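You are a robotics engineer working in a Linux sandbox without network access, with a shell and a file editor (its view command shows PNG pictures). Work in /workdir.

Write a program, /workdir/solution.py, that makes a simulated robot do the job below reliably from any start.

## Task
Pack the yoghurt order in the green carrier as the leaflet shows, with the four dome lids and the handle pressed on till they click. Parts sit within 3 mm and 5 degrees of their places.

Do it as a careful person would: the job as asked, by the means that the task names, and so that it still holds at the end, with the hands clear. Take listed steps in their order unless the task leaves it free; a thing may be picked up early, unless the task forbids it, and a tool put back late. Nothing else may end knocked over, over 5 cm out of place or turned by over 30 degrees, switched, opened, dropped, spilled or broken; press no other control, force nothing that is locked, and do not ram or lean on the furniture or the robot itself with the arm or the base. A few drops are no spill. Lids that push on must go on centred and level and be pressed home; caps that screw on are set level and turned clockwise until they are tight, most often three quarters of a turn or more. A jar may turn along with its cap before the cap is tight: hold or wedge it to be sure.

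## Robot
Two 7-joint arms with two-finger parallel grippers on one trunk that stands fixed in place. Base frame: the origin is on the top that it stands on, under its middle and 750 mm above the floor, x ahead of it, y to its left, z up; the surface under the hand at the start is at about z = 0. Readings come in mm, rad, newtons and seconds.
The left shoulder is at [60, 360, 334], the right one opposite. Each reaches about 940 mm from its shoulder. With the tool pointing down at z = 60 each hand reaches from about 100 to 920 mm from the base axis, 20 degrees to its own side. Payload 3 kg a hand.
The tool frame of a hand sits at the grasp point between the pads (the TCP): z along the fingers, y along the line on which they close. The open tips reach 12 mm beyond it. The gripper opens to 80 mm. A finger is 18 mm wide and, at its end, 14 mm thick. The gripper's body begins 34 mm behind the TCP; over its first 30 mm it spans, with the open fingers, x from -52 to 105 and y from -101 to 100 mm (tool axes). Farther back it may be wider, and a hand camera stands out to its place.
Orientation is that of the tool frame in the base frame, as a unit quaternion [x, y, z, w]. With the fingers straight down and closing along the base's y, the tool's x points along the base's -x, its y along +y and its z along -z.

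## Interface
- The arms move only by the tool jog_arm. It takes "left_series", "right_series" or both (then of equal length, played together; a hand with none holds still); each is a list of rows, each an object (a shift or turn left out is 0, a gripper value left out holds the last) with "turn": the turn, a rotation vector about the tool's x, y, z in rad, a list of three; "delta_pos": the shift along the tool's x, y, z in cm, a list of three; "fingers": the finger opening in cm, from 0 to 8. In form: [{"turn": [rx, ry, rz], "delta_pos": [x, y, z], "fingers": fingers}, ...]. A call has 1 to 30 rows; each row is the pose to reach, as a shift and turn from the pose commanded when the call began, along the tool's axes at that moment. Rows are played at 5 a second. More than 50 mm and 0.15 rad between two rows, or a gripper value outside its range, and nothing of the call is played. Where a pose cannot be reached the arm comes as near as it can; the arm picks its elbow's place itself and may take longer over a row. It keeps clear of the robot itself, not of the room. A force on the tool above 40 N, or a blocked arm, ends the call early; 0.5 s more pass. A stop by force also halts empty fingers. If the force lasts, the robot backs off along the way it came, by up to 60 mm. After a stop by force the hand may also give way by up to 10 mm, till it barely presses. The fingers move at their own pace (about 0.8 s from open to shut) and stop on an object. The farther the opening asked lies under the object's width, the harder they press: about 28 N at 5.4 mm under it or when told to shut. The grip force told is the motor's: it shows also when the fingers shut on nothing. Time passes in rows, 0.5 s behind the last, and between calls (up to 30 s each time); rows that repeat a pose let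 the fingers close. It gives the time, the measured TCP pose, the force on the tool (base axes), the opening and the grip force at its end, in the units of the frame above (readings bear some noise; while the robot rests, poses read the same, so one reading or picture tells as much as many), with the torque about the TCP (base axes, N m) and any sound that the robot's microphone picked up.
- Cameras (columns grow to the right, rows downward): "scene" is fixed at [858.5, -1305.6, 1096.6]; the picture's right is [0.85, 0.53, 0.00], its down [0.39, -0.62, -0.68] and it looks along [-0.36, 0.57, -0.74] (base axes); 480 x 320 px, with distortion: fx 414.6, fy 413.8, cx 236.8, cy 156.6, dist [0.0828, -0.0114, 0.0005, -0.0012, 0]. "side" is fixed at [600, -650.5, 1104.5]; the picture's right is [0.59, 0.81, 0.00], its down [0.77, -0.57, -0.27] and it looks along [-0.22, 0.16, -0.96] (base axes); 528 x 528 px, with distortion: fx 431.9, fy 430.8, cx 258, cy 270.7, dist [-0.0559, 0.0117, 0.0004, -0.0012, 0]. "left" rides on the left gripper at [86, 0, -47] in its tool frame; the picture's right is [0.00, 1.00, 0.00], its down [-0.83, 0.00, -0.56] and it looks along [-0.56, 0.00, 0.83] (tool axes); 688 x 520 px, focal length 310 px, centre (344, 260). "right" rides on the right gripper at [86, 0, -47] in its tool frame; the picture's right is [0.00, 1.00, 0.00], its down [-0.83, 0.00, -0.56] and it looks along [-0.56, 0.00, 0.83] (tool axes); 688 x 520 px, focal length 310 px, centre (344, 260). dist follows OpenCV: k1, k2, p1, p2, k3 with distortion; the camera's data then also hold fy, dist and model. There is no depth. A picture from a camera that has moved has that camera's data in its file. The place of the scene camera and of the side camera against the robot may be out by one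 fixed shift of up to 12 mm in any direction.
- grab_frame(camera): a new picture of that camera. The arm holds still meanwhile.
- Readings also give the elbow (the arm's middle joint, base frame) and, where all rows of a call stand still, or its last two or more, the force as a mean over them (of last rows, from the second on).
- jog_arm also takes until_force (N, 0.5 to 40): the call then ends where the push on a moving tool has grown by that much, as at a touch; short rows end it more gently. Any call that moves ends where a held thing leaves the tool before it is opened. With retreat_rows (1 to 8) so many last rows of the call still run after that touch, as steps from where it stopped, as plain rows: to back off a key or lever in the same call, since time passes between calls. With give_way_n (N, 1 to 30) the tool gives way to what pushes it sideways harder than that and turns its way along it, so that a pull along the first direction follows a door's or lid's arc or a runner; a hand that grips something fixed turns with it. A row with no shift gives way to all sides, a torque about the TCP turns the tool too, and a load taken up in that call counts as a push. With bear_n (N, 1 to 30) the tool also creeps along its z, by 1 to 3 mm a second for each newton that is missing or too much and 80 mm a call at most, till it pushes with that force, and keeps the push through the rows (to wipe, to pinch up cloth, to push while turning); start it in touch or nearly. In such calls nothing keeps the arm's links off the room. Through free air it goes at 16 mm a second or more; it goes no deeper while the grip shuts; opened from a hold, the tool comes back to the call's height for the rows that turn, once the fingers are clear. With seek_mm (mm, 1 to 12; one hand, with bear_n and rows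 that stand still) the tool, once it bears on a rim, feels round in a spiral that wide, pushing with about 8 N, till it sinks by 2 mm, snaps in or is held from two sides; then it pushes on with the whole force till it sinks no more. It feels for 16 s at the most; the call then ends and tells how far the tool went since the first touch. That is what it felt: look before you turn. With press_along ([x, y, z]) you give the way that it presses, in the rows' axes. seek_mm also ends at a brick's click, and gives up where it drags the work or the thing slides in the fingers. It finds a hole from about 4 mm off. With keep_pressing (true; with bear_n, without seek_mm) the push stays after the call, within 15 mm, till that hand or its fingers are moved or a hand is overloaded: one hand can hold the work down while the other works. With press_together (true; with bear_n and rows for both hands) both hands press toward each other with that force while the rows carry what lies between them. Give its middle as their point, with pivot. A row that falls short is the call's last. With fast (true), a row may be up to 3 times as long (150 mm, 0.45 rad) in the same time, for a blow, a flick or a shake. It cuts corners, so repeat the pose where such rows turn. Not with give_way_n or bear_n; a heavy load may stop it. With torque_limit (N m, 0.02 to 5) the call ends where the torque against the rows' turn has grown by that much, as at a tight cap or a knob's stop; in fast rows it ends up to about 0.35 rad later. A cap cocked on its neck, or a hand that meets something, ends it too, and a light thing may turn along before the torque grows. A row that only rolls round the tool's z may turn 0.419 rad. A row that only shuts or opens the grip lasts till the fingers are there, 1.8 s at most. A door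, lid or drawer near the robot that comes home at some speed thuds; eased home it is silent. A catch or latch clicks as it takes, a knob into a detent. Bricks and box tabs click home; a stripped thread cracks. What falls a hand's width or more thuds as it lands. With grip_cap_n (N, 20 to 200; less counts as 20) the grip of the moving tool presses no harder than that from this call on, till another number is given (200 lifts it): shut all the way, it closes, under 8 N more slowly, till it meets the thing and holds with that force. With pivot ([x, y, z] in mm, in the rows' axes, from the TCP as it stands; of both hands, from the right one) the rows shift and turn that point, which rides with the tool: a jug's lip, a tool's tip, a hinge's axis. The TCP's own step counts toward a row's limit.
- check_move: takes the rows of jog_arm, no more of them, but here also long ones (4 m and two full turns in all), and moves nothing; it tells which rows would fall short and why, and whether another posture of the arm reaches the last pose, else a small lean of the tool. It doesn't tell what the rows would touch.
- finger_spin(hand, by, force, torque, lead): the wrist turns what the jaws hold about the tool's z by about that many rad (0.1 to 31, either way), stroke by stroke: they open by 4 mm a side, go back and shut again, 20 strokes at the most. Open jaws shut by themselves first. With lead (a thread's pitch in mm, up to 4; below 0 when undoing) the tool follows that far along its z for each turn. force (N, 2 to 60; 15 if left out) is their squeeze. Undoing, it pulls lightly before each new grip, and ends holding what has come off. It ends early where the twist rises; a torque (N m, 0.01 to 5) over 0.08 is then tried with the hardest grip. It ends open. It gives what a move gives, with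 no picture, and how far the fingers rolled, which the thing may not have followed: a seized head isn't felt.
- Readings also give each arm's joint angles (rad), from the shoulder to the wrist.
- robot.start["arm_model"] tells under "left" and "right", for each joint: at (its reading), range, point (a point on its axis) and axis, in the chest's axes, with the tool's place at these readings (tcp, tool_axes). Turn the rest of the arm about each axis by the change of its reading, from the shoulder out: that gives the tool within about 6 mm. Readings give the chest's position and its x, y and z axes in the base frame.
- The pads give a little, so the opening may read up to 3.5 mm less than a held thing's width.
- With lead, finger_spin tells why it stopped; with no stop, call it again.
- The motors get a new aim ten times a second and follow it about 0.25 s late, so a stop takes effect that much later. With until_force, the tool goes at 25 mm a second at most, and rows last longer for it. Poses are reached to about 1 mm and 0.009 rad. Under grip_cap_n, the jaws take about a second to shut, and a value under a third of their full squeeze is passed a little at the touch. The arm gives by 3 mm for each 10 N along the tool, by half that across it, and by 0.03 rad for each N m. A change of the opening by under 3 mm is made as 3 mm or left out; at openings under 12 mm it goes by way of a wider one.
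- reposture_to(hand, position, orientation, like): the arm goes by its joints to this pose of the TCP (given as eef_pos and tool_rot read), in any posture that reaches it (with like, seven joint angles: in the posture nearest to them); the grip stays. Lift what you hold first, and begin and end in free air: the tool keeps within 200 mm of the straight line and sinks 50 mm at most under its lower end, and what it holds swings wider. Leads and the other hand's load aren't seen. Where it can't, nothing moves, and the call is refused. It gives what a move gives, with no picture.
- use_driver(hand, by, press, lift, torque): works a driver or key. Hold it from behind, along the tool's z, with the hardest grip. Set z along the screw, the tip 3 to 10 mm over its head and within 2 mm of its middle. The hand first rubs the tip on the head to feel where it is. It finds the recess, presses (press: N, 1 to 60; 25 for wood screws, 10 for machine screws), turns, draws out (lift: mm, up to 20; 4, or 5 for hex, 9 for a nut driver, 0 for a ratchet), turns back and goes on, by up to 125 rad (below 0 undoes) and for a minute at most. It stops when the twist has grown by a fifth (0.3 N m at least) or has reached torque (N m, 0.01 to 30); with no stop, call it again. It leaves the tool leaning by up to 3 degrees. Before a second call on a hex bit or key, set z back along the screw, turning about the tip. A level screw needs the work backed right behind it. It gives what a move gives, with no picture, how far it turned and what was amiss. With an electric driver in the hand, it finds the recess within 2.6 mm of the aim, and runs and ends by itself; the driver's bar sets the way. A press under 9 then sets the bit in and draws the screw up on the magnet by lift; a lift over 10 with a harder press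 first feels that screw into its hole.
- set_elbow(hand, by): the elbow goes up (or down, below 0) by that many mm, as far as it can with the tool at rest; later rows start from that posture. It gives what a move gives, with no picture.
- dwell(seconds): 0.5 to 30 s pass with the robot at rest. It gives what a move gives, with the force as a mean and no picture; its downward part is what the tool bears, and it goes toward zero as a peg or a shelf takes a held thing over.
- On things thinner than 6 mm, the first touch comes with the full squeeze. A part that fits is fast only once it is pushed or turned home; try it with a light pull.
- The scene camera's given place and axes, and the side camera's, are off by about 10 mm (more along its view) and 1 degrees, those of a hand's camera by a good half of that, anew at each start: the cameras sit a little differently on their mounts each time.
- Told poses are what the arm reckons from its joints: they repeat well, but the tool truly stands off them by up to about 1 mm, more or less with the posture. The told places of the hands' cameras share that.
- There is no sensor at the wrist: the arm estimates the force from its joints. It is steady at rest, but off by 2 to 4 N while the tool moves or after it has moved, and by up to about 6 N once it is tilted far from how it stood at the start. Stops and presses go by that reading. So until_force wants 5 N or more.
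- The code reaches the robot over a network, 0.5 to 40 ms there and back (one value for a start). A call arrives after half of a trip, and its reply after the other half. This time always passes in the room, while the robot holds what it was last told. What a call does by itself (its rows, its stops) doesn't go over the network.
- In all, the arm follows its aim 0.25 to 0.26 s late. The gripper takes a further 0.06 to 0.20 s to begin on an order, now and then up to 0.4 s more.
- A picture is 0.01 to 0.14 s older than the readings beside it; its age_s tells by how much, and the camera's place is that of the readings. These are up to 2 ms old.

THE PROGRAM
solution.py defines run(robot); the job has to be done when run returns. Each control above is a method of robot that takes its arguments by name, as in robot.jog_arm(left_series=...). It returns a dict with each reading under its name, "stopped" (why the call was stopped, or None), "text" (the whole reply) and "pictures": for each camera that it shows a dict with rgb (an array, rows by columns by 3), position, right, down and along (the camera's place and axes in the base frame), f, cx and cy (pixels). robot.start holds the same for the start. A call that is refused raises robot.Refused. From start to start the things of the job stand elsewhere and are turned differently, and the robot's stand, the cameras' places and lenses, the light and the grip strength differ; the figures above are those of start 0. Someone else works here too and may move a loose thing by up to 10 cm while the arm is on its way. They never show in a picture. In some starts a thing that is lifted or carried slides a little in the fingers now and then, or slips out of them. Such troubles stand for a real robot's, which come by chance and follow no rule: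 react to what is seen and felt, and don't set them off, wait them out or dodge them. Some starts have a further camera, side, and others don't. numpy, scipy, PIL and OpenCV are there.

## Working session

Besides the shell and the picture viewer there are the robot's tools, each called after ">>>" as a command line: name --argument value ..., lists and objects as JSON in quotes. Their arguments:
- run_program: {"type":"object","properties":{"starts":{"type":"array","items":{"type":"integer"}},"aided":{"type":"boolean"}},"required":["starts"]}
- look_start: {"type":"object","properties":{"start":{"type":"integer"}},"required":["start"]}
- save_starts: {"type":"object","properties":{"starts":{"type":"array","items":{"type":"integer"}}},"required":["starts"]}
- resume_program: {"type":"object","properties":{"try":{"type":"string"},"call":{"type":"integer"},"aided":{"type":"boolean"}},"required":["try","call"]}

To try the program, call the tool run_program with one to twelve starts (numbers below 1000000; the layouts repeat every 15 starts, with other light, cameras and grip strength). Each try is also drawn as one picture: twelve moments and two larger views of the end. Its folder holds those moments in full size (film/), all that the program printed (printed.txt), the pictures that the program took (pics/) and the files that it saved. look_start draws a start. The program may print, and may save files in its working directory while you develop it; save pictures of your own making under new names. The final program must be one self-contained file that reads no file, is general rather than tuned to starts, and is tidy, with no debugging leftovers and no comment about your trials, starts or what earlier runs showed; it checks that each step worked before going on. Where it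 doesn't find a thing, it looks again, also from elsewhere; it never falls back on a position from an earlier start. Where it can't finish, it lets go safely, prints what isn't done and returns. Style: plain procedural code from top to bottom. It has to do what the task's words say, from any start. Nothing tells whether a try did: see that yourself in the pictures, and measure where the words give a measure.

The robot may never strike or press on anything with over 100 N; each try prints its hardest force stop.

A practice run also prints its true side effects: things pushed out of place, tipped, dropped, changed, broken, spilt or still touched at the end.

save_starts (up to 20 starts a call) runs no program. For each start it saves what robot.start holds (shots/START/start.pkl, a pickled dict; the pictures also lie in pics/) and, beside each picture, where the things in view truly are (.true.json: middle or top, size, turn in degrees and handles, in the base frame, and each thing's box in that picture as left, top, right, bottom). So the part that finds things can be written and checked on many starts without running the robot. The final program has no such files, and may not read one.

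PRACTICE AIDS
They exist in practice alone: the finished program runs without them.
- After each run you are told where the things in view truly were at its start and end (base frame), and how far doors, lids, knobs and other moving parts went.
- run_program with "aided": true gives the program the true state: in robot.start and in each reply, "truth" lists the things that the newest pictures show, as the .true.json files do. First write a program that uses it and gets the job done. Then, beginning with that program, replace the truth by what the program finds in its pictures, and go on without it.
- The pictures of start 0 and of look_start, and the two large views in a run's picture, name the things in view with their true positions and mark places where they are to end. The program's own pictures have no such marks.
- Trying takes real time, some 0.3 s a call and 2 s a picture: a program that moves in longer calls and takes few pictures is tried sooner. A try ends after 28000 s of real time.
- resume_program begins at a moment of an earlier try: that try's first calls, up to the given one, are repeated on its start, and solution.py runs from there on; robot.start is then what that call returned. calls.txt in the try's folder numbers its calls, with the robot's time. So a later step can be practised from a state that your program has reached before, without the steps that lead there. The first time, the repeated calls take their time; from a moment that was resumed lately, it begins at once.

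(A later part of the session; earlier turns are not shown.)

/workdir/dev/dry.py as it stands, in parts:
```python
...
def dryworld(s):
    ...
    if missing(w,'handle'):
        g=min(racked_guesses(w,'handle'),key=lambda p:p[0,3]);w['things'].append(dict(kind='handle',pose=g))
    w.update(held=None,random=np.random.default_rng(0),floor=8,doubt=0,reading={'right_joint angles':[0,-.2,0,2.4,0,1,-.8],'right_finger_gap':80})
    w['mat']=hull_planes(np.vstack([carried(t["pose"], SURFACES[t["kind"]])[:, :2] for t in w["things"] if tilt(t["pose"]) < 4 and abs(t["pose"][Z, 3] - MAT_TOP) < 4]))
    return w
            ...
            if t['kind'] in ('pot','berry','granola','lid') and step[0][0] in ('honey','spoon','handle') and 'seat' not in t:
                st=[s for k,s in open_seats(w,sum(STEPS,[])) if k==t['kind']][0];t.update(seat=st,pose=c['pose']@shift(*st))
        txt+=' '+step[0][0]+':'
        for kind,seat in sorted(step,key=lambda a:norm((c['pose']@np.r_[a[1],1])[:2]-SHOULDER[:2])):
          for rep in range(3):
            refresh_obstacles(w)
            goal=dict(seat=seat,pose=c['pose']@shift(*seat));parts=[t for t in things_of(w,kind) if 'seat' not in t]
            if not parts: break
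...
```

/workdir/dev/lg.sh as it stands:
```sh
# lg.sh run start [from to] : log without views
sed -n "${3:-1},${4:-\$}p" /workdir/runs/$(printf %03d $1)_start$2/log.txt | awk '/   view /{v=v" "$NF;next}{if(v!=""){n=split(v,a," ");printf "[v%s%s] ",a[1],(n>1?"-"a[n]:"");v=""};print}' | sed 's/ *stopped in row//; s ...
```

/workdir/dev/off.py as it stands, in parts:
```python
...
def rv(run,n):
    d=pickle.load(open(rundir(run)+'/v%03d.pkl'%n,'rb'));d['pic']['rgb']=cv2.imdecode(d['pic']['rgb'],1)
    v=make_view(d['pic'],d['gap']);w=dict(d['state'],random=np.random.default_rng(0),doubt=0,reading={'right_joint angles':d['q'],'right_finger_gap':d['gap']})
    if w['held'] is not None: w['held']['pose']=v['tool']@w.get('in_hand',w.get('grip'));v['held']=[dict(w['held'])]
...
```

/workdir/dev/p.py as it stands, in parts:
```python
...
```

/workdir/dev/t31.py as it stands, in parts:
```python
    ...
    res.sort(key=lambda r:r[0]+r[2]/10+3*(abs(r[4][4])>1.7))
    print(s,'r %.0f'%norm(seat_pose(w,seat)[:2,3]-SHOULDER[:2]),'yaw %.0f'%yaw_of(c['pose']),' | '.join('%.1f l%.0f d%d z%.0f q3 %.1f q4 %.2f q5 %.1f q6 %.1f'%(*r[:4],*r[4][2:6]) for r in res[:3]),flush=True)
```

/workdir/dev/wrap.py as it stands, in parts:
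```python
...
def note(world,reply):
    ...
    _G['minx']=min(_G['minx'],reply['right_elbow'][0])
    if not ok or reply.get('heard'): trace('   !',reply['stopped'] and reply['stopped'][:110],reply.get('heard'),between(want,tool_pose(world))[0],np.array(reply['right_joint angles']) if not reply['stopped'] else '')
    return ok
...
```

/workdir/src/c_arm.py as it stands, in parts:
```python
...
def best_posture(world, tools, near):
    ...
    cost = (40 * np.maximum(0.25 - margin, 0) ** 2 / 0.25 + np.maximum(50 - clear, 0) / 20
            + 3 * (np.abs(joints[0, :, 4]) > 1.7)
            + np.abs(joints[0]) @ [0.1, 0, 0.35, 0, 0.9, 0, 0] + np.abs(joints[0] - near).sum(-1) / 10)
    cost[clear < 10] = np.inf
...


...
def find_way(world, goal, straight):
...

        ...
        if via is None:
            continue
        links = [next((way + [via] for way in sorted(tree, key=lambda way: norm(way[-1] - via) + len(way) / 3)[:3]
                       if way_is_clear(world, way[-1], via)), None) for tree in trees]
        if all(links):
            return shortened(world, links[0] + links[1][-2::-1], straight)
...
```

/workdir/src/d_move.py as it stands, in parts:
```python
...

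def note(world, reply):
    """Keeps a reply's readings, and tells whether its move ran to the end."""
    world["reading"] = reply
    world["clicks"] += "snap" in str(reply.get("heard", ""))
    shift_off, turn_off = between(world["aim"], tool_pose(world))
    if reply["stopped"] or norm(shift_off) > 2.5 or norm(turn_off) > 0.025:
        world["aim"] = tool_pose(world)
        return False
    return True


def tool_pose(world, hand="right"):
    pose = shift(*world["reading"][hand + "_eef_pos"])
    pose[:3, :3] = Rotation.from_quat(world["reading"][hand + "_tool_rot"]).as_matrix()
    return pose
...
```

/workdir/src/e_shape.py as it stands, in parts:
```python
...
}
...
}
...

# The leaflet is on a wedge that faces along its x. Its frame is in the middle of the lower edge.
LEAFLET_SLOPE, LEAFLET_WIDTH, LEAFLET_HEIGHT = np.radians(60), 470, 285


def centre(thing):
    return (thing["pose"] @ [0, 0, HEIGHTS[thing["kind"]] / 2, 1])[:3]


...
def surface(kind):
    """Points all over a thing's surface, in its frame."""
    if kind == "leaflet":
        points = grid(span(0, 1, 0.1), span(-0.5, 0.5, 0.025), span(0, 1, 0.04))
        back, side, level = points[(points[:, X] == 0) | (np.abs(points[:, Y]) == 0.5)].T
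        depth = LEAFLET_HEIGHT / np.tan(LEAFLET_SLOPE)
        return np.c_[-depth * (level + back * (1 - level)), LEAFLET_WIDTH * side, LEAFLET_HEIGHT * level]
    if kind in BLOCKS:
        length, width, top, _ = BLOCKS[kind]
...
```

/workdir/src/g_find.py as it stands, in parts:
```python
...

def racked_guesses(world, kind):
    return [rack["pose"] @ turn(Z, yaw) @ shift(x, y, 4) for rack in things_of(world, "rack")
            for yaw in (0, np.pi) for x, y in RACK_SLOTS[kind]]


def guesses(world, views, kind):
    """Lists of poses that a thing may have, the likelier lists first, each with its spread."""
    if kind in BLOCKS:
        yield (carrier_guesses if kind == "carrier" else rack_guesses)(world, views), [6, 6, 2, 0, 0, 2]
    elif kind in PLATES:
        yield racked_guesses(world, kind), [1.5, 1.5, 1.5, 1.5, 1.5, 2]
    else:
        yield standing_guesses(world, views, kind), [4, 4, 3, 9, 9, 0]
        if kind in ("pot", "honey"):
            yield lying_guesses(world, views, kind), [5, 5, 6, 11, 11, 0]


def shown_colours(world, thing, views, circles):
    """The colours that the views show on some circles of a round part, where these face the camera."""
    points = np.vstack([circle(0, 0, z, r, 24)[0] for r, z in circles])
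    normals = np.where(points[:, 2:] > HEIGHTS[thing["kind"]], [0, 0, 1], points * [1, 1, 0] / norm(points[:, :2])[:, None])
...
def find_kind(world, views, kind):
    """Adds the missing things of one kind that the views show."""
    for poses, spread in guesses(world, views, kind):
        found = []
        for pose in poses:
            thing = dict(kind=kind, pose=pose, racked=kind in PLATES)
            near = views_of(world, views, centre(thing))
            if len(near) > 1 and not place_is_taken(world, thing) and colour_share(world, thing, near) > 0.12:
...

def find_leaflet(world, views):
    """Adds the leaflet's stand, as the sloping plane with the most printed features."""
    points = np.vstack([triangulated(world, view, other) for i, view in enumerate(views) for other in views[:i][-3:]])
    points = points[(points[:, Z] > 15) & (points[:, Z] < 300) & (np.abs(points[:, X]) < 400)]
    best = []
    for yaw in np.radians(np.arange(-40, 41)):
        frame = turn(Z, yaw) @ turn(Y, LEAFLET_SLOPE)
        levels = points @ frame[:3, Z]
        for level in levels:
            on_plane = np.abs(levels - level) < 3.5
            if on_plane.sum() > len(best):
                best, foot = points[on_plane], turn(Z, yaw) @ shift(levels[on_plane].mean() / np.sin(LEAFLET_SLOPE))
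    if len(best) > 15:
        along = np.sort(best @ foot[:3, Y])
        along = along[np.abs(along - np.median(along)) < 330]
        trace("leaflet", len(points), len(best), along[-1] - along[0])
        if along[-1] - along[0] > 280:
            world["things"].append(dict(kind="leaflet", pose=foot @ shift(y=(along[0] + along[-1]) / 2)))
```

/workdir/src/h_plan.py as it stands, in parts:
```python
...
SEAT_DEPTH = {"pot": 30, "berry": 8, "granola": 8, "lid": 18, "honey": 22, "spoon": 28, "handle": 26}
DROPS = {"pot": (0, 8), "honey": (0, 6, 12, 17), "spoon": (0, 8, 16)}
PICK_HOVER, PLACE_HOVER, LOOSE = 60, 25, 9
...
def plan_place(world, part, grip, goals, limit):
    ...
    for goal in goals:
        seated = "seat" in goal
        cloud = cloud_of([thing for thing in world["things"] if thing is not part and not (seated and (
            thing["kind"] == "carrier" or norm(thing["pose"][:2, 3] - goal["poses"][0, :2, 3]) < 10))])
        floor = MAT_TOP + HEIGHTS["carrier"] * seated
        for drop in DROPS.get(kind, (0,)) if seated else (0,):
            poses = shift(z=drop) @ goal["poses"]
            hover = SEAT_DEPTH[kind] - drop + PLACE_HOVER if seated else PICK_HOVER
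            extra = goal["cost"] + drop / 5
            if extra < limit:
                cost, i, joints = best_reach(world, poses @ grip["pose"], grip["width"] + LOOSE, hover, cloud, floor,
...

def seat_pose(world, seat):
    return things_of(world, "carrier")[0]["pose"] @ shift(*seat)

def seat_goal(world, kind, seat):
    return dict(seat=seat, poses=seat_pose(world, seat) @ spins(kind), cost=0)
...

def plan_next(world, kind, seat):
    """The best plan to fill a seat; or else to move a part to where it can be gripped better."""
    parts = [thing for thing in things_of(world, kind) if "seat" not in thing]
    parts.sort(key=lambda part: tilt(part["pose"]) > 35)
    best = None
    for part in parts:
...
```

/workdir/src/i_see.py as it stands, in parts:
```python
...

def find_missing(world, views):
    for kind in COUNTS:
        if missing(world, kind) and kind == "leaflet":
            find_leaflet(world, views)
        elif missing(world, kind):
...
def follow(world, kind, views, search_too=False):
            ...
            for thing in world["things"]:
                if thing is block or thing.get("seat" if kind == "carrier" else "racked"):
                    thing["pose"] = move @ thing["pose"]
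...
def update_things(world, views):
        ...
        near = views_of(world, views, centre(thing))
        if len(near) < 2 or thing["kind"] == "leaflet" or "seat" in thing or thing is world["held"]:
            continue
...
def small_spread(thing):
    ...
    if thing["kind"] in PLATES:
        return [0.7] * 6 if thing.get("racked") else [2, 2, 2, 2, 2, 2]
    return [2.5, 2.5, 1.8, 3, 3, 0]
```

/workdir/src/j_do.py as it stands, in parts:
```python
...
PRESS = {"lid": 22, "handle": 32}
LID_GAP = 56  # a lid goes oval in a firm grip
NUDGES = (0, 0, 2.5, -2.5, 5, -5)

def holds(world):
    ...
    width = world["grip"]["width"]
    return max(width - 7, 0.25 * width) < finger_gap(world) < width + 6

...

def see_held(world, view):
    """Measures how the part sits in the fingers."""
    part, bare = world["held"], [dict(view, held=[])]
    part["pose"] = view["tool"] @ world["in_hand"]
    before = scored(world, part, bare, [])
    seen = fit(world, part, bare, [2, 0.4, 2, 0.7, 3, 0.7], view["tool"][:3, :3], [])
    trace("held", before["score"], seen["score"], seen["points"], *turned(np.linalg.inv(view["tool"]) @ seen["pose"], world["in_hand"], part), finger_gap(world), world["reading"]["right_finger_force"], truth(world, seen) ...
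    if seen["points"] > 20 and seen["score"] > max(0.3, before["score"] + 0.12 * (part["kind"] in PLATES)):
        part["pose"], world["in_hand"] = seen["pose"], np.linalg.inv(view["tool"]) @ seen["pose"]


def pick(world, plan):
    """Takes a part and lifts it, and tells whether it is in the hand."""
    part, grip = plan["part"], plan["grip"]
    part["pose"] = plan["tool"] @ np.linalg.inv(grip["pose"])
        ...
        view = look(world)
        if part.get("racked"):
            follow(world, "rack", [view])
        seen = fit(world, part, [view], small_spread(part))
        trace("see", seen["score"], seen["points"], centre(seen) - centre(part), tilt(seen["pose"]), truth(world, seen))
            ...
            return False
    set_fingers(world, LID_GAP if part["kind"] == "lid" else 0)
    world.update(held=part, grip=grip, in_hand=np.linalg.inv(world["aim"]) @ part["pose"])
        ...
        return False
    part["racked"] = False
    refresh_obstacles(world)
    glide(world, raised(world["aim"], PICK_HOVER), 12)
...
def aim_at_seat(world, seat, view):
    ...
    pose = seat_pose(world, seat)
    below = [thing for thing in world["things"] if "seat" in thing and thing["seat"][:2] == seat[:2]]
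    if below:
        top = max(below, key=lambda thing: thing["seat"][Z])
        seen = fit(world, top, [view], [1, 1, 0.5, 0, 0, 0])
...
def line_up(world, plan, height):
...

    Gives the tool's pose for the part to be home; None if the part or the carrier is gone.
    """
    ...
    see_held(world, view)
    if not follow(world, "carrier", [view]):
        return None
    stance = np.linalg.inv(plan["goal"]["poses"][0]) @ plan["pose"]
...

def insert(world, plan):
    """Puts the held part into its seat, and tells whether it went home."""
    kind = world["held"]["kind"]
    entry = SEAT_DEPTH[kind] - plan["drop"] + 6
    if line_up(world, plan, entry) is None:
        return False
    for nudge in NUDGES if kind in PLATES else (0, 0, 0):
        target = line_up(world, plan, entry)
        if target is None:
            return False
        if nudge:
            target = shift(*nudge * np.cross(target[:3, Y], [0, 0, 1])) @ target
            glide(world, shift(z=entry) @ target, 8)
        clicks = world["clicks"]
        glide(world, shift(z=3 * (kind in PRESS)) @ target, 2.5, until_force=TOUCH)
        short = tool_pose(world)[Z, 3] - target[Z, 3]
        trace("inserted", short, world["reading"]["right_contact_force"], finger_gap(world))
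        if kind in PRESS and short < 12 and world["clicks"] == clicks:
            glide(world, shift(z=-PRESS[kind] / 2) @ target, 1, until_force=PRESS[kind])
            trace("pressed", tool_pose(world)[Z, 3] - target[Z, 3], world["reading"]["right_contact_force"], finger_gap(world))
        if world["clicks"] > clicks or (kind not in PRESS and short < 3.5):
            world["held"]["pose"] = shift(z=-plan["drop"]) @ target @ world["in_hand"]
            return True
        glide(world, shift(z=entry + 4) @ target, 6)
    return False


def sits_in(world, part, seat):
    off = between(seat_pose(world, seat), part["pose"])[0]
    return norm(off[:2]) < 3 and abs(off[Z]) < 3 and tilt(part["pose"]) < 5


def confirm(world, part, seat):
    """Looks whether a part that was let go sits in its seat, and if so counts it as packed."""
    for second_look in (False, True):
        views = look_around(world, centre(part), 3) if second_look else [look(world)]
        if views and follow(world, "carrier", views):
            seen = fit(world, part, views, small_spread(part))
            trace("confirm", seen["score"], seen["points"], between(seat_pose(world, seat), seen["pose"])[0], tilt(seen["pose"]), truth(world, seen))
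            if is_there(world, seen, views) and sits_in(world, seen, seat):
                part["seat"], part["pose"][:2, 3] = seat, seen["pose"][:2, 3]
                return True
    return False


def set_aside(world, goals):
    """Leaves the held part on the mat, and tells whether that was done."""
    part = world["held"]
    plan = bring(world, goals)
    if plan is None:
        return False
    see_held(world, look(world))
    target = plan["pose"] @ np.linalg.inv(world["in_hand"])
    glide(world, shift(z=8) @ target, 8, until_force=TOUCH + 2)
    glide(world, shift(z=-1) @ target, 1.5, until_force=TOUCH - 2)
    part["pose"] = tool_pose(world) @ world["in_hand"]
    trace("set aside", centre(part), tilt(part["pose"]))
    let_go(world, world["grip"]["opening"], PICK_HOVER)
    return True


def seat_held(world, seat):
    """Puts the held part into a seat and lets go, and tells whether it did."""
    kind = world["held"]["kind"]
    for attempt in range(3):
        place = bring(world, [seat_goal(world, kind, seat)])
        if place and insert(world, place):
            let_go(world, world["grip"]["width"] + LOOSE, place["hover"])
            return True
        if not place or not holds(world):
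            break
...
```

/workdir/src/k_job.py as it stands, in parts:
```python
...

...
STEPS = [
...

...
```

```bash
cd /workdir; python3 - <<'E'
exec(open('/workdir/dev/p.py').read())
cut('e_shape.py','# The leaflet is on a wedge','\n\ndef centre','''# The leaflet is on a wedge that faces along its x. Its frame is in the middle of the lower edge.
LEAFLET_SLOPE, LEAFLET_WIDTH, LEAFLET_HEIGHT = np.radians(60), 420, 280
''')
sub('e_shape.py','''    if kind in BLOCKS:
        length, width, top, openings = BLOCKS[kind]
''','''    if kind == "leaflet":
        top = LEAFLET_HEIGHT * np.array([-1 / np.tan(LEAFLET_SLOPE), 0, 1])
        return joined([line(0.1 * top + [0, y, 0], 0.95 * top + [0, y, 0], 5) for y in (LEAFLET_WIDTH / 2, -LEAFLET_WIDTH / 2)])
    if kind in BLOCKS:
        length, width, top, openings = BLOCKS[kind]
''')
cut('g_find.py','def find_leaflet',None,'''def find_leaflet(world, views):
    """Adds the leaflet's stand: the sloping plane with the most printed features, between two edges."""
    points = np.vstack([triangulated(world, view, other) for i, view in enumerate(views) for other in views[:i][-3:]])
    points = points[(points[:, Z] > 70) & (points[:, Z] < 300) & (np.abs(points[:, X]) < 400)]
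    best = []
    for yaw in np.radians(np.arange(-40, 41)):
        levels = points @ (turn(Z, yaw) @ turn(Y, LEAFLET_SLOPE))[:3, Z]
        for level in levels:
            on_plane = np.abs(levels - level) < 3.5
            if on_plane.sum() > len(best):
                best, foot = points[on_plane], turn(Z, yaw) @ shift(levels[on_plane].mean() / np.sin(LEAFLET_SLOPE))
    if len(best) > 15:
        guessed = [dict(kind="leaflet", pose=foot @ shift(y=np.median(best @ foot[:3, Y]) + y)) for y in range(-120, 121, 20)]
        near = sorted(views, key=lambda view: norm(view["tool"][:3, 3] - centre(guessed[6])))[:8]
        found = [fit(world, thing, near, [2, 7, 0, 0, 0, 0.7], others=[]) for thing in guessed]
        trace("leaflet", len(best), [(round(t["score"], 2), t["points"], int(t["pose"][Y, 3])) for t in found])
        world["things"].append(max(found, key=lambda thing: thing["score"]))
''')
E
cat > dev/t34.py <<'E'
exec(open('dev/off.py').read())
VERB=True
for run,n in (('9:1',41),('9:2',41),('9:0',20),('9:5',20)):
    w,_,_=rv(run,n);V=[rv(run,i)[1] for i in range(17)];w['things']=[];t0=time.time()
    find_leaflet(w,V);print(run,w['things'][0]['pose'][:2,3],time.time()-t0)
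E
OMP_NUM_THREADS=1 python3 dev/t34.py | sed 's/np.float64//g'
```

```text
    leaflet 240 [((0.11), 165, -848), ((0.31), 174, -826), ((0.65), 186, -800), ((0.65), 186, -800), ((0.29), 188, -794), ((0.12), 203, -735), ((0.13), 208, -730), ((0.11), 216, -715), ((0.15), 245, -678), ((0.4), 252, -659), ((0.4), 252, -659), ((0.4), 252, -659), ((0.06), 244, -622)]
9:1 [ 161.12 -800.12] 12.683018207550049
    leaflet 127 [((0.53), 105, -853), ((0.33), 111, -835), ((0.13), 122, -815), ((0.1), 123, -795), ((0.12), 127, -778), ((0.28), 135, -737), ((0.62), 148, -712), ((0.63), 148, -712), ((0.25), 153, -702), ((0.1), 161, -665), ((0.14), 164, -649), ((0.14), 164, -649), ((0.14), 165, -629)]
9:2 [  85.5  -712.33] 13.83513879776001
    leaflet 115 [((0.49), 96, -856), ((0.3), 99, -838), ((0.1), 102, -818), ((0.11), 130, -780), ((0.11), 130, -780), ((0.26), 156, -738), ((0.74), 169, -713), ((0.74), 169, -713), ((0.74), 169, -713), ((0.13), 169, -675), ((0.17), 160, -648), ((0.24), 167, -627), ((0.24), 167, -627)]
9:0 [ 135.1 -713.3] 12.765552043914795
    leaflet 212 [((0.5), 188, -813), ((0.5), 188, -813), ((0.1), 208, -774), ((0.09), 208, -754), ((0.09), 209, -737), ((0.25), 229, -695), ((0.33), 233, -679), ((0.68), 238, -669), ((0.68), 238, -669), ((0.1), 241, -645), ((0.12), 237, -604), ((0.14), 241, -583), ((0.14), 241, -583)]
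9:5 [ 127.89 -669.62] 12.4579598903656
```

```bash
cd /workdir; python3 - <<'E'
exec(open('/workdir/dev/p.py').read())
sub('e_shape.py','''LEAFLET_HEIGHT = np.radians(60), 420, 280
''','''LEAFLET_HEIGHT = np.radians(60), 420, 280
LEAFLET_LINES = (-210, -200, -67, 67, 200, 210)  # its sides, and the lines between its pictures
''')
sub('e_shape.py','0.95 * top + [0, y, 0], 5) for y in (LEAFLET_WIDTH / 2, -LEAFLET_WIDTH / 2)])','0.7 * top + [0, y, 0], 8) for y in LEAFLET_LINES])')
sub('g_find.py','with the most printed features, between two edges.','with the most printed features, fitted to its lines.')
E
cat > dev/t34.py <<'E'
exec(open('dev/off.py').read())
def trace(*a): print(a[1],sorted(set((float(s),y) for s,p,y in a[2]))[::-1][:4])
if len(sys.argv)==1:
  for run,n in (('9:1',41),('9:2',41),('9:0',20),('9:5',20)):
    w,_,_=rv(run,n);V=[rv(run,i)[1] for i in range(17)];w['things']=[];t0=time.time()
    find_leaflet(w,V);print(run,w['things'][0]['pose'][:2,3],time.time()-t0)
for s in map(int,sys.argv[1:]):
    w,V,T=load(s);w['mount']=pickle.load(open('data/w%d.pkl'%s,'rb'))['mount'];find_leaflet(w,V);print(s,w['things'] and w['things'][0]['pose'][:2,3])
E
(OMP_NUM_THREADS=1 python3 dev/t34.py > /tmp/a.txt &  OMP_NUM_THREADS=1 python3 dev/t34.py 3 4 6 7 8 9 > /tmp/b.txt; wait); cat /tmp/a.txt /tmp/b.txt
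```

```text
240 [(0.5, -801), (0.49, -801), (0.32, -667), (0.3, -664)]
9:1 [ 160.92 -801.41] 12.61864185333252
127 [(0.53, -711), (0.37, -841), (0.13, -738), (0.13, -825)]
9:2 [  84.55 -711.26] 10.093586444854736
115 [(0.58, -713), (0.4, -845), (0.39, -845), (0.16, -637)]
9:0 [ 133.31 -713.95] 8.824082851409912
212 [(0.52, -669), (0.52, -670), (0.51, -670), (0.35, -804)]
9:5 [ 130.44 -670.17] 10.793549060821533
59 [(0.53, -739), (0.52, -739), (0.39, -873), (0.28, -883)]
3 [ 103.74 -739.43]
86 [(0.49, -680), (0.36, -812), (0.35, -812), (0.35, -815)]
4 [ 104.33 -680.47]
73 [(0.54, -819), (0.52, -816), (0.43, -949), (0.43, -950)]
6 [ 162.76 -819.61]
85 [(0.47, -682), (0.28, -812), (0.28, -814), (0.27, -946)]
7 [ 140.4  -682.73]
55 [(0.44, -682), (0.41, -685), (0.27, -550), (0.21, -542)]
8 [  77.46 -682.12]
50 [(0.49, -742), (0.48, -741), (0.47, -743), (0.28, -610)]
9 [ 121.06 -742.38]
```

```bash
cd /workdir; grep -rh "   ! " runs/*/log.txt | cut -d'!' -f2 | sed 's/\[.*//; s/[0-9]\+/N/g' | sort | uniq -c | sort -rn | head -20; grep -rh "   ! None None" runs/*/log.txt | sed 's/  */ /g' | cut -c1-150| head -20; grep -rhi "short\|near as" runs/00[2-6]*/printed.txt | cut -c1-300 | sort | uniq -c | sort -rn | head -5
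```

```text
     40  stopped in row N (right hand): the force on the tool changed by as much as was asked; the commanded pose now l None 
     11  stopped in row N (right hand): the force on the tool changed by as much as was asked; the commanded pose now  snap 
     11  stopped in row N (right hand): the force on the tool changed by as much as was asked; the commanded pose now  None 
      9  stopped in row N (right hand): the held thing left the tool; the commanded pose is now the measured one None 
      3  None snap 
      3  None None 
      2  None thud, thud 
      2  None thud 
      1  stopped (right hand): the arm was blocked; the commanded pose is now the measured one None 
      1  stopped (right hand): the arm was blocked (upper arm on something outside); the commanded pose is now the meas None 
 461.0 c318 ! None None [ 0.1 -0.2 7.1] [-0.6 -0.1 -0. 2.8 -0. 0.6 -0.1]
 520.6 c356 ! None None [0.5 0.2 7.9] [-0.9 0.1 0.4 2.6 -0. 0.7 0.1]
1007.0 c605 ! None None [-3.3 -0.2 7.2] [-0.6 -0.1 -0.1 2.6 0.6 1.1 0.5]
      1 right hand out of reach, approached as far as the arm can: row 5 (row 5: joint 2, 4 at its end (1 is at the shoulder); short by 24.0 mm and 0.122 rad)
```

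```bash
cd /workdir; python3 - <<'E'
exec(open('/workdir/dev/p.py').read())
# --- moving
cut('d_move.py','def note(','\n\ndef tool_pose','''def note(world, reply):
    """Keeps a reply's readings, and tells whether its move ran to the end."""
    world["reading"] = reply
    world["clicks"] += "snap" in str(reply.get("heard", ""))
    shift_off, turn_off = between(world["aim"], tool_pose(world))
    arrived = not reply["stopped"] and norm(shift_off) < 2.5 and norm(turn_off) < 0.025
    sprung = not reply["stopped"] and norm(np.array(reply["right_contact_force"])) > 7
    if not arrived and not sprung:
        world["aim"] = tool_pose(world)
    return arrived
''')
sub('d_move.py','''            continue
    return False
''','''            continue
    world["refused"].append(goal)
    return False
''')
sub('c_arm.py','''            + 3 * (np.abs(joints[0, :, 4]) > 1.7)
''','''            + 6 * (np.abs(joints[0, :, 4]) > 1.7) + sum(8 * (norm(joints[0] - other) < 0.5) for other in world["refused"])
''')
sub('k_job.py','held=None,\n','held=None, refused=[],\n')
# --- seats
sub('g_find.py','''def racked_guesses(world, kind):
    return [rack["pose"] @ turn(Z, yaw) @ shift(x, y, 4) for rack in things_of(world, "rack")
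            for yaw in (0, np.pi) for x, y in RACK_SLOTS[kind]]
''','''def rack_seats(world, kind):
    return [("rack", side * x, side * y, 4) for side in (1, -1) for x, y in RACK_SLOTS[kind] if things_of(world, "rack")]


def seat_pose(world, seat):
    """A seat is the kind of its block and a place in that block's frame."""
    return things_of(world, seat[0])[0]["pose"] @ shift(*seat[1:])


def block_of(thing):
    """The carrier or the rack, if the thing sits in one."""
    return thing.get("seat", [None])[0]
''')
cut('g_find.py','def guesses(','\n\ndef shown_colours','''def guesses(world, views, kind):
    """Lists of guesses at a thing, the likelier lists first, each with its spread."""
    if kind in BLOCKS:
        poses = (carrier_guesses if kind == "carrier" else rack_guesses)(world, views)
        yield [dict(kind=kind, pose=pose) for pose in poses], [6, 6, 2, 0, 0, 2]
    elif kind in PLATES:
        yield [dict(kind=kind, pose=seat_pose(world, seat), seat=seat) for seat in rack_seats(world, kind)], [1.5] * 6
    else:
        yield [dict(kind=kind, pose=pose) for pose in standing_guesses(world, views, kind)], [4, 4, 3, 9, 9, 0]
        if kind in ("pot", "honey"):
            yield [dict(kind=kind, pose=pose) for pose in lying_guesses(world, views, kind)], [5, 5, 6, 11, 11, 0]
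''')
sub('g_find.py','''    for poses, spread in guesses(world, views, kind):
        found = []
        for pose in poses:
            thing = dict(kind=kind, pose=pose, racked=kind in PLATES)
''','''    for guessed, spread in guesses(world, views, kind):
        found = []
        for thing in guessed:
''')
cut('h_plan.py','def seat_pose','def seat_goal','')
sub('h_plan.py','''        seated = "seat" in goal
        cloud = cloud_of([thing for thing in world["things"] if thing is not part and not (seated and (
            thing["kind"] == "carrier" or norm(thing["pose"][:2, 3] - goal["poses"][0, :2, 3]) < 10))])
        floor = MAT_TOP + HEIGHTS["carrier"] * seated
        for drop in DROPS.get(kind, (0,)) if seated else (0,):
            poses = shift(z=drop) @ goal["poses"]
            hover = SEAT_DEPTH[kind] - drop + PLACE_HOVER if seated else PICK_HOVER
            extra = goal["cost"] + drop / 5
''','''        block = block_of(goal)
        cloud = cloud_of([thing for thing in world["things"] if thing is not part and not (block and (
            thing["kind"] == block or norm(thing["pose"][:2, 3] - goal["poses"][0, :2, 3]) < 10))])
        floor = MAT_TOP + HEIGHTS.get(block, 0)
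        for drop in DROPS.get(kind, (0,)) if block else (0,):
            poses = shift(z=drop) @ goal["poses"]
            hover = SEAT_DEPTH[kind] - drop + PLACE_HOVER if block else PICK_HOVER
            extra = goal["cost"] + drop / 12 + (drop / 15) ** 2
''')
sub('h_plan.py','(0, 6, 12, 17)','(0, 6, 12, 17, 21)')
sub('h_plan.py','''    parts = [thing for thing in things_of(world, kind) if "seat" not in thing]
    parts.sort(key=lambda part: tilt(part["pose"]) > 35)
''','''    parts = sorted(unpacked(world, kind), key=lambda part: tilt(part["pose"]) > 35)
''')
sub('h_plan.py','def plan_next(','''def unpacked(world, kind):
    return [thing for thing in things_of(world, kind) if block_of(thing) != "carrier"]


def plan_next(''')
sub('i_see.py','''thing is block or thing.get("seat" if kind == "carrier" else "racked"):''','''thing is block or block_of(thing) == kind:''')
sub('i_see.py','''or "seat" in thing or''','''or block_of(thing) == "carrier" or''')
sub('i_see.py','''if thing.get("racked") else [2, 2, 2, 2, 2, 2]''','''if block_of(thing) else [2] * 6''')
sub('i_see.py','''            find_missing(world, views)
        trace("stock"''','''            find_missing(world, views)
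        if not things_of(world, "spoon") + things_of(world, "handle"):
            world["things"] = [thing for thing in world["things"] if thing["kind"] != "rack"]
        trace("stock"''')
cut('k_job.py',"# The leaflet's steps",'\n\ndef pack','''# The leaflet's steps: each part's kind and its seat.
STEPS = [
    [("pot", ("carrier", x, y, 4)) for x, y in POT_POCKETS],
    [("berry" if x * y > 0 else "granola", ("carrier", x, y, 56.3)) for x, y in POT_POCKETS],
    [("lid", ("carrier", x, y, 60.5)) for x, y in POT_POCKETS],
    [("honey", ("carrier", x, y, 12.5)) for x, y in HONEY_POCKETS],
    [("spoon", ("carrier", x, y, 6)) for x, y in SPOON_SLOTS],
    [("handle", ("carrier", 0, 0, 8))],
]


def open_seats(world, step):
    filled = [thing.get("seat") for thing in world["things"]]
    return [(kind, seat) for kind, seat in step if seat not in filled]
''')
# --- doing
sub('j_do.py','LID_GAP = 56  # a lid goes oval in a firm grip\n','')
sub('j_do.py','max(width - 7, 0.25 * width) < finger_gap(world)','0.75 * width - 1 < finger_gap(world)')
cut('j_do.py','def see_held','\n\ndef pick','''def see_held(world, view):
    """Measures how the part sits in the fingers. A lid goes oval between them."""
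    part, bare = world["held"], [dict(view, held=[])]
    squash = max(1 - finger_gap(world) / 59, 0) * (part["kind"] == "lid")
    shape = np.diag([1 + 0.18 * squash, 1 - squash, 1, 1])
    part["pose"] = view["tool"] @ world["in_hand"]
    before = scored(world, dict(part, pose=part["pose"] @ shape), bare, [])
    seen = fit(world, before, bare, [2, 0.4, 2, 0.7, 3, 0.7], view["tool"][:3, :3], [])
    seen["pose"] = seen["pose"] @ np.linalg.inv(shape)
    trace("held", before["score"], seen["score"], seen["points"], *turned(np.linalg.inv(view["tool"]) @ seen["pose"], world["in_hand"], part), finger_gap(world), world["reading"]["right_finger_force"], truth(world, seen))
    if seen["points"] > 20 and seen["score"] > max(0.3, before["score"] + 0.12 * (part["kind"] in PLATES)):
        part["pose"], world["in_hand"] = seen["pose"], np.linalg.inv(view["tool"]) @ seen["pose"]
''')
sub('j_do.py','''        if part.get("racked"):
            follow(world, "rack", [view])
''','''        if block_of(part):
            follow(world, block_of(part), [view])
''')
sub('j_do.py','set_fingers(world, LID_GAP if part["kind"] == "lid" else 0)','set_fingers(world, 0)')
sub('j_do.py','    part["racked"] = False\n','    part["home"] = part.pop("seat", part.get("home"))\n')
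sub('j_do.py','''if "seat" in thing and thing["seat"][:2] == seat[:2]]
    if below:
        top = max(below, key=lambda thing: thing["seat"][Z])''','''if thing.get("seat", ())[:3] == seat[:3]]
    if below:
        top = max(below, key=lambda thing: thing["seat"][3])''')
sub('j_do.py','None if the part or the carrier is gone.',"None if the part or the seat's block is gone.")
sub('j_do.py','''    if not follow(world, "carrier", [view]):
        return None''','''    if not follow(world, block_of(plan["goal"]), [view]):
        return None''')
cut('j_do.py','def insert(','\n\ndef sits_in','''def insert(world, plan):
    """Puts the held part into its seat, and tells whether it went home."""
    kind = world["held"]["kind"]
    force = PRESS.get(kind, 0) * (block_of(plan["goal"]) == "carrier")
    entry = SEAT_DEPTH[kind] - plan["drop"] + 6
    if line_up(world, plan, entry) is None:
        return False
    for nudge in NUDGES if kind in PLATES else (0, 0, 0):
        target = line_up(world, plan, entry)
        if target is None:
            return False
        if nudge:
            target = shift(*nudge * np.cross(target[:3, Y], [0, 0, 1])) @ target
            glide(world, shift(z=entry) @ target, 8)
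        clicks = world["clicks"]
        glide(world, shift(z=3 * (force > 0)) @ target, 2.5, until_force=TOUCH)
        short = tool_pose(world)[Z, 3] - target[Z, 3]
        trace("inserted", short, world["reading"]["right_contact_force"], finger_gap(world))
        if force and short < 12 and world["clicks"] == clicks:
            glide(world, shift(z=-force / 2 - 3) @ target, 1, until_force=force)
            trace("pressed", tool_pose(world)[Z, 3] - target[Z, 3], world["reading"]["right_contact_force"], finger_gap(world))
            glide(world, tool_pose(world), 3)
        if world["clicks"] > clicks if force else short < 3.5 and holds(world):
            world["held"]["pose"] = shift(z=-plan["drop"]) @ target @ world["in_hand"]
            return True
        glide(world, shift(z=entry + 4) @ target, 6)
    return False
''')
cut('j_do.py','def confirm(',None,'''def confirm(world, part, seat):
    """Looks whether a part that was let go sits in its seat."""
    for second_look in (False, True):
        views = look_around(world, centre(part), 3) if second_look else [look(world)]
        if views and follow(world, seat[0], views):
            seen = fit(world, part, views, small_spread(part))
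            trace("confirm", seen["score"], seen["points"], between(seat_pose(world, seat), seen["pose"])[0], tilt(seen["pose"]), truth(world, seen))
            if is_there(world, seen, views) and sits_in(world, seen, seat):
                part["pose"][:2, 3] = seen["pose"][:2, 3]
                return True
    return False


def set_aside(world):
    """Sets the held part down on the mat, and tells whether that was done."""
    part = world["held"]
    plan = bring(world, spare_goals(world, part))
    if plan is None:
        return False
    see_held(world, look(world))
    target = plan["pose"] @ np.linalg.inv(world["in_hand"])
    glide(world, shift(z=8) @ target, 8, until_force=TOUCH + 2)
    if glide(world, shift(z=-12) @ target, 1.5, until_force=TOUCH - 2):
        glide(world, shift(z=PICK_HOVER) @ target, 8)
        return False
    part["pose"] = tool_pose(world) @ world["in_hand"]
    trace("set aside", centre(part), tilt(part["pose"]))
    let_go(world, world["grip"]["opening"], PICK_HOVER)
    return True


def seat_held(world, seat):
    """Puts the held part into a seat and lets go, and tells whether it sits there."""
    part = world["held"]
    for attempt in range(3):
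        place = bring(world, [seat_goal(world, part["kind"], seat)])
        if place and insert(world, place):
            let_go(world, world["grip"]["width"] + LOOSE, place["hover"])
            clicked = part["kind"] in PRESS and seat[0] == "carrier"
            if clicked or confirm(world, part, seat):
                part["seat"] = seat
            break
        if not place or not holds(world):
            break
        glide(world, shift(z=PLACE_HOVER) @ world["aim"], 8)
        look_again(world, seat_pose(world, seat)[:3, 3], seat[0])
    return "seat" in part


def transfer(world, kind, seat):
    """One try at filling a seat. A part that can't go there at once is moved to a better place."""
    plan = plan_next(world, kind, seat)
    if plan is None:
        trace("no plan", kind)
        parts = unpacked(world, kind)
        return look_again(world, centre(parts[0]) if parts else seat_pose(world, seat)[:3, 3], kind)
    part = plan["part"]
    trace("PLAN", kind, seat[1:3], centre(part), tilt(part["pose"]), "cost", plan["cost"], "lean", np.degrees(np.arctan2(plan["grip"]["pose"][Z, X], -plan["grip"]["pose"][Z, Z])), "w", plan["grip"]["width"], "drop", plan["place"]["drop"], "seat" in plan["place"]["goal"])
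    if pick(world, plan):
        if block_of(plan["place"]["goal"]) and seat_held(world, seat):
            return
        if holds(world) and part["home"]:
            seat_held(world, part["home"])
        for attempt in range(3):
            if holds(world):
                set_aside(world)
    if world["held"]:
        trace("LOST", finger_gap(world), world["reading"]["right_finger_force"], tool_pose(world)[:3, 3])
        part["pose"] = tool_pose(world) @ world["in_hand"]
        let_go(world, world["grip"]["opening"], 20)
        forget(world, part)
    look_again(world, centre(part), kind)
''')
E
python3 - <<'E'
s=open('/workdir/dev/off.py').read()
s=s.replace("random=np.random.default_rng(0),doubt=0,","random=np.random.default_rng(0),doubt=0,refused=[],");open('/workdir/dev/off.py','w').write(s)
s=open('/workdir/dev/dry.py').read()
s=s.replace("floor=8,doubt=0,","floor=8,doubt=0,refused=[],").replace("g=min(racked_guesses(w,'handle'),key=lambda p:p[0,3])","g=min([seat_pose(w,s) for s in rack_seats(w,'handle')],key=lambda p:p[0,3])").replace("c['pose']@shift(*st)","seat_pose(w,st)").replace("(c['pose']@np.r_[a[1],1])[:2]","seat_pose(w,a[1])[:2,3]").replace("c['pose']@shift(*seat)","seat_pose(w,seat)").replace("[t for t in things_of(w,kind) if 'seat' not in t]","unpacked(w,kind)")
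open('/workdir/dev/dry.py','w').write(s)
s=open('/workdir/dev/wrap.py').read()
s=s.replace("""    if not ok or reply.get('heard'):""","""    if 'left the tool' in str(reply['stopped']) or 'thud' in str(reply.get('heard')): trace('SLIP',world['held'] and world['held']['kind'],tool_pose(world)[:3,3],finger_gap(world))
    if not ok or reply.get('heard'):""").replace("reply['stopped'][:110]","reply['stopped'].replace('(right hand): the force on the tool changed by as much as was asked','FORCE').split('; the comm')[0][:90]")
open('/workdir/dev/wrap.py','w').write(s)
E
sh dev/build.sh; ST=03 OMP_NUM_THREADS=1 python3 dev/dry.py 3
```

```text
3 c(315,-488,175)  pot: honey: [16 l50 d21 2/4s] [6 l60 d12 5/4] 46 s
```

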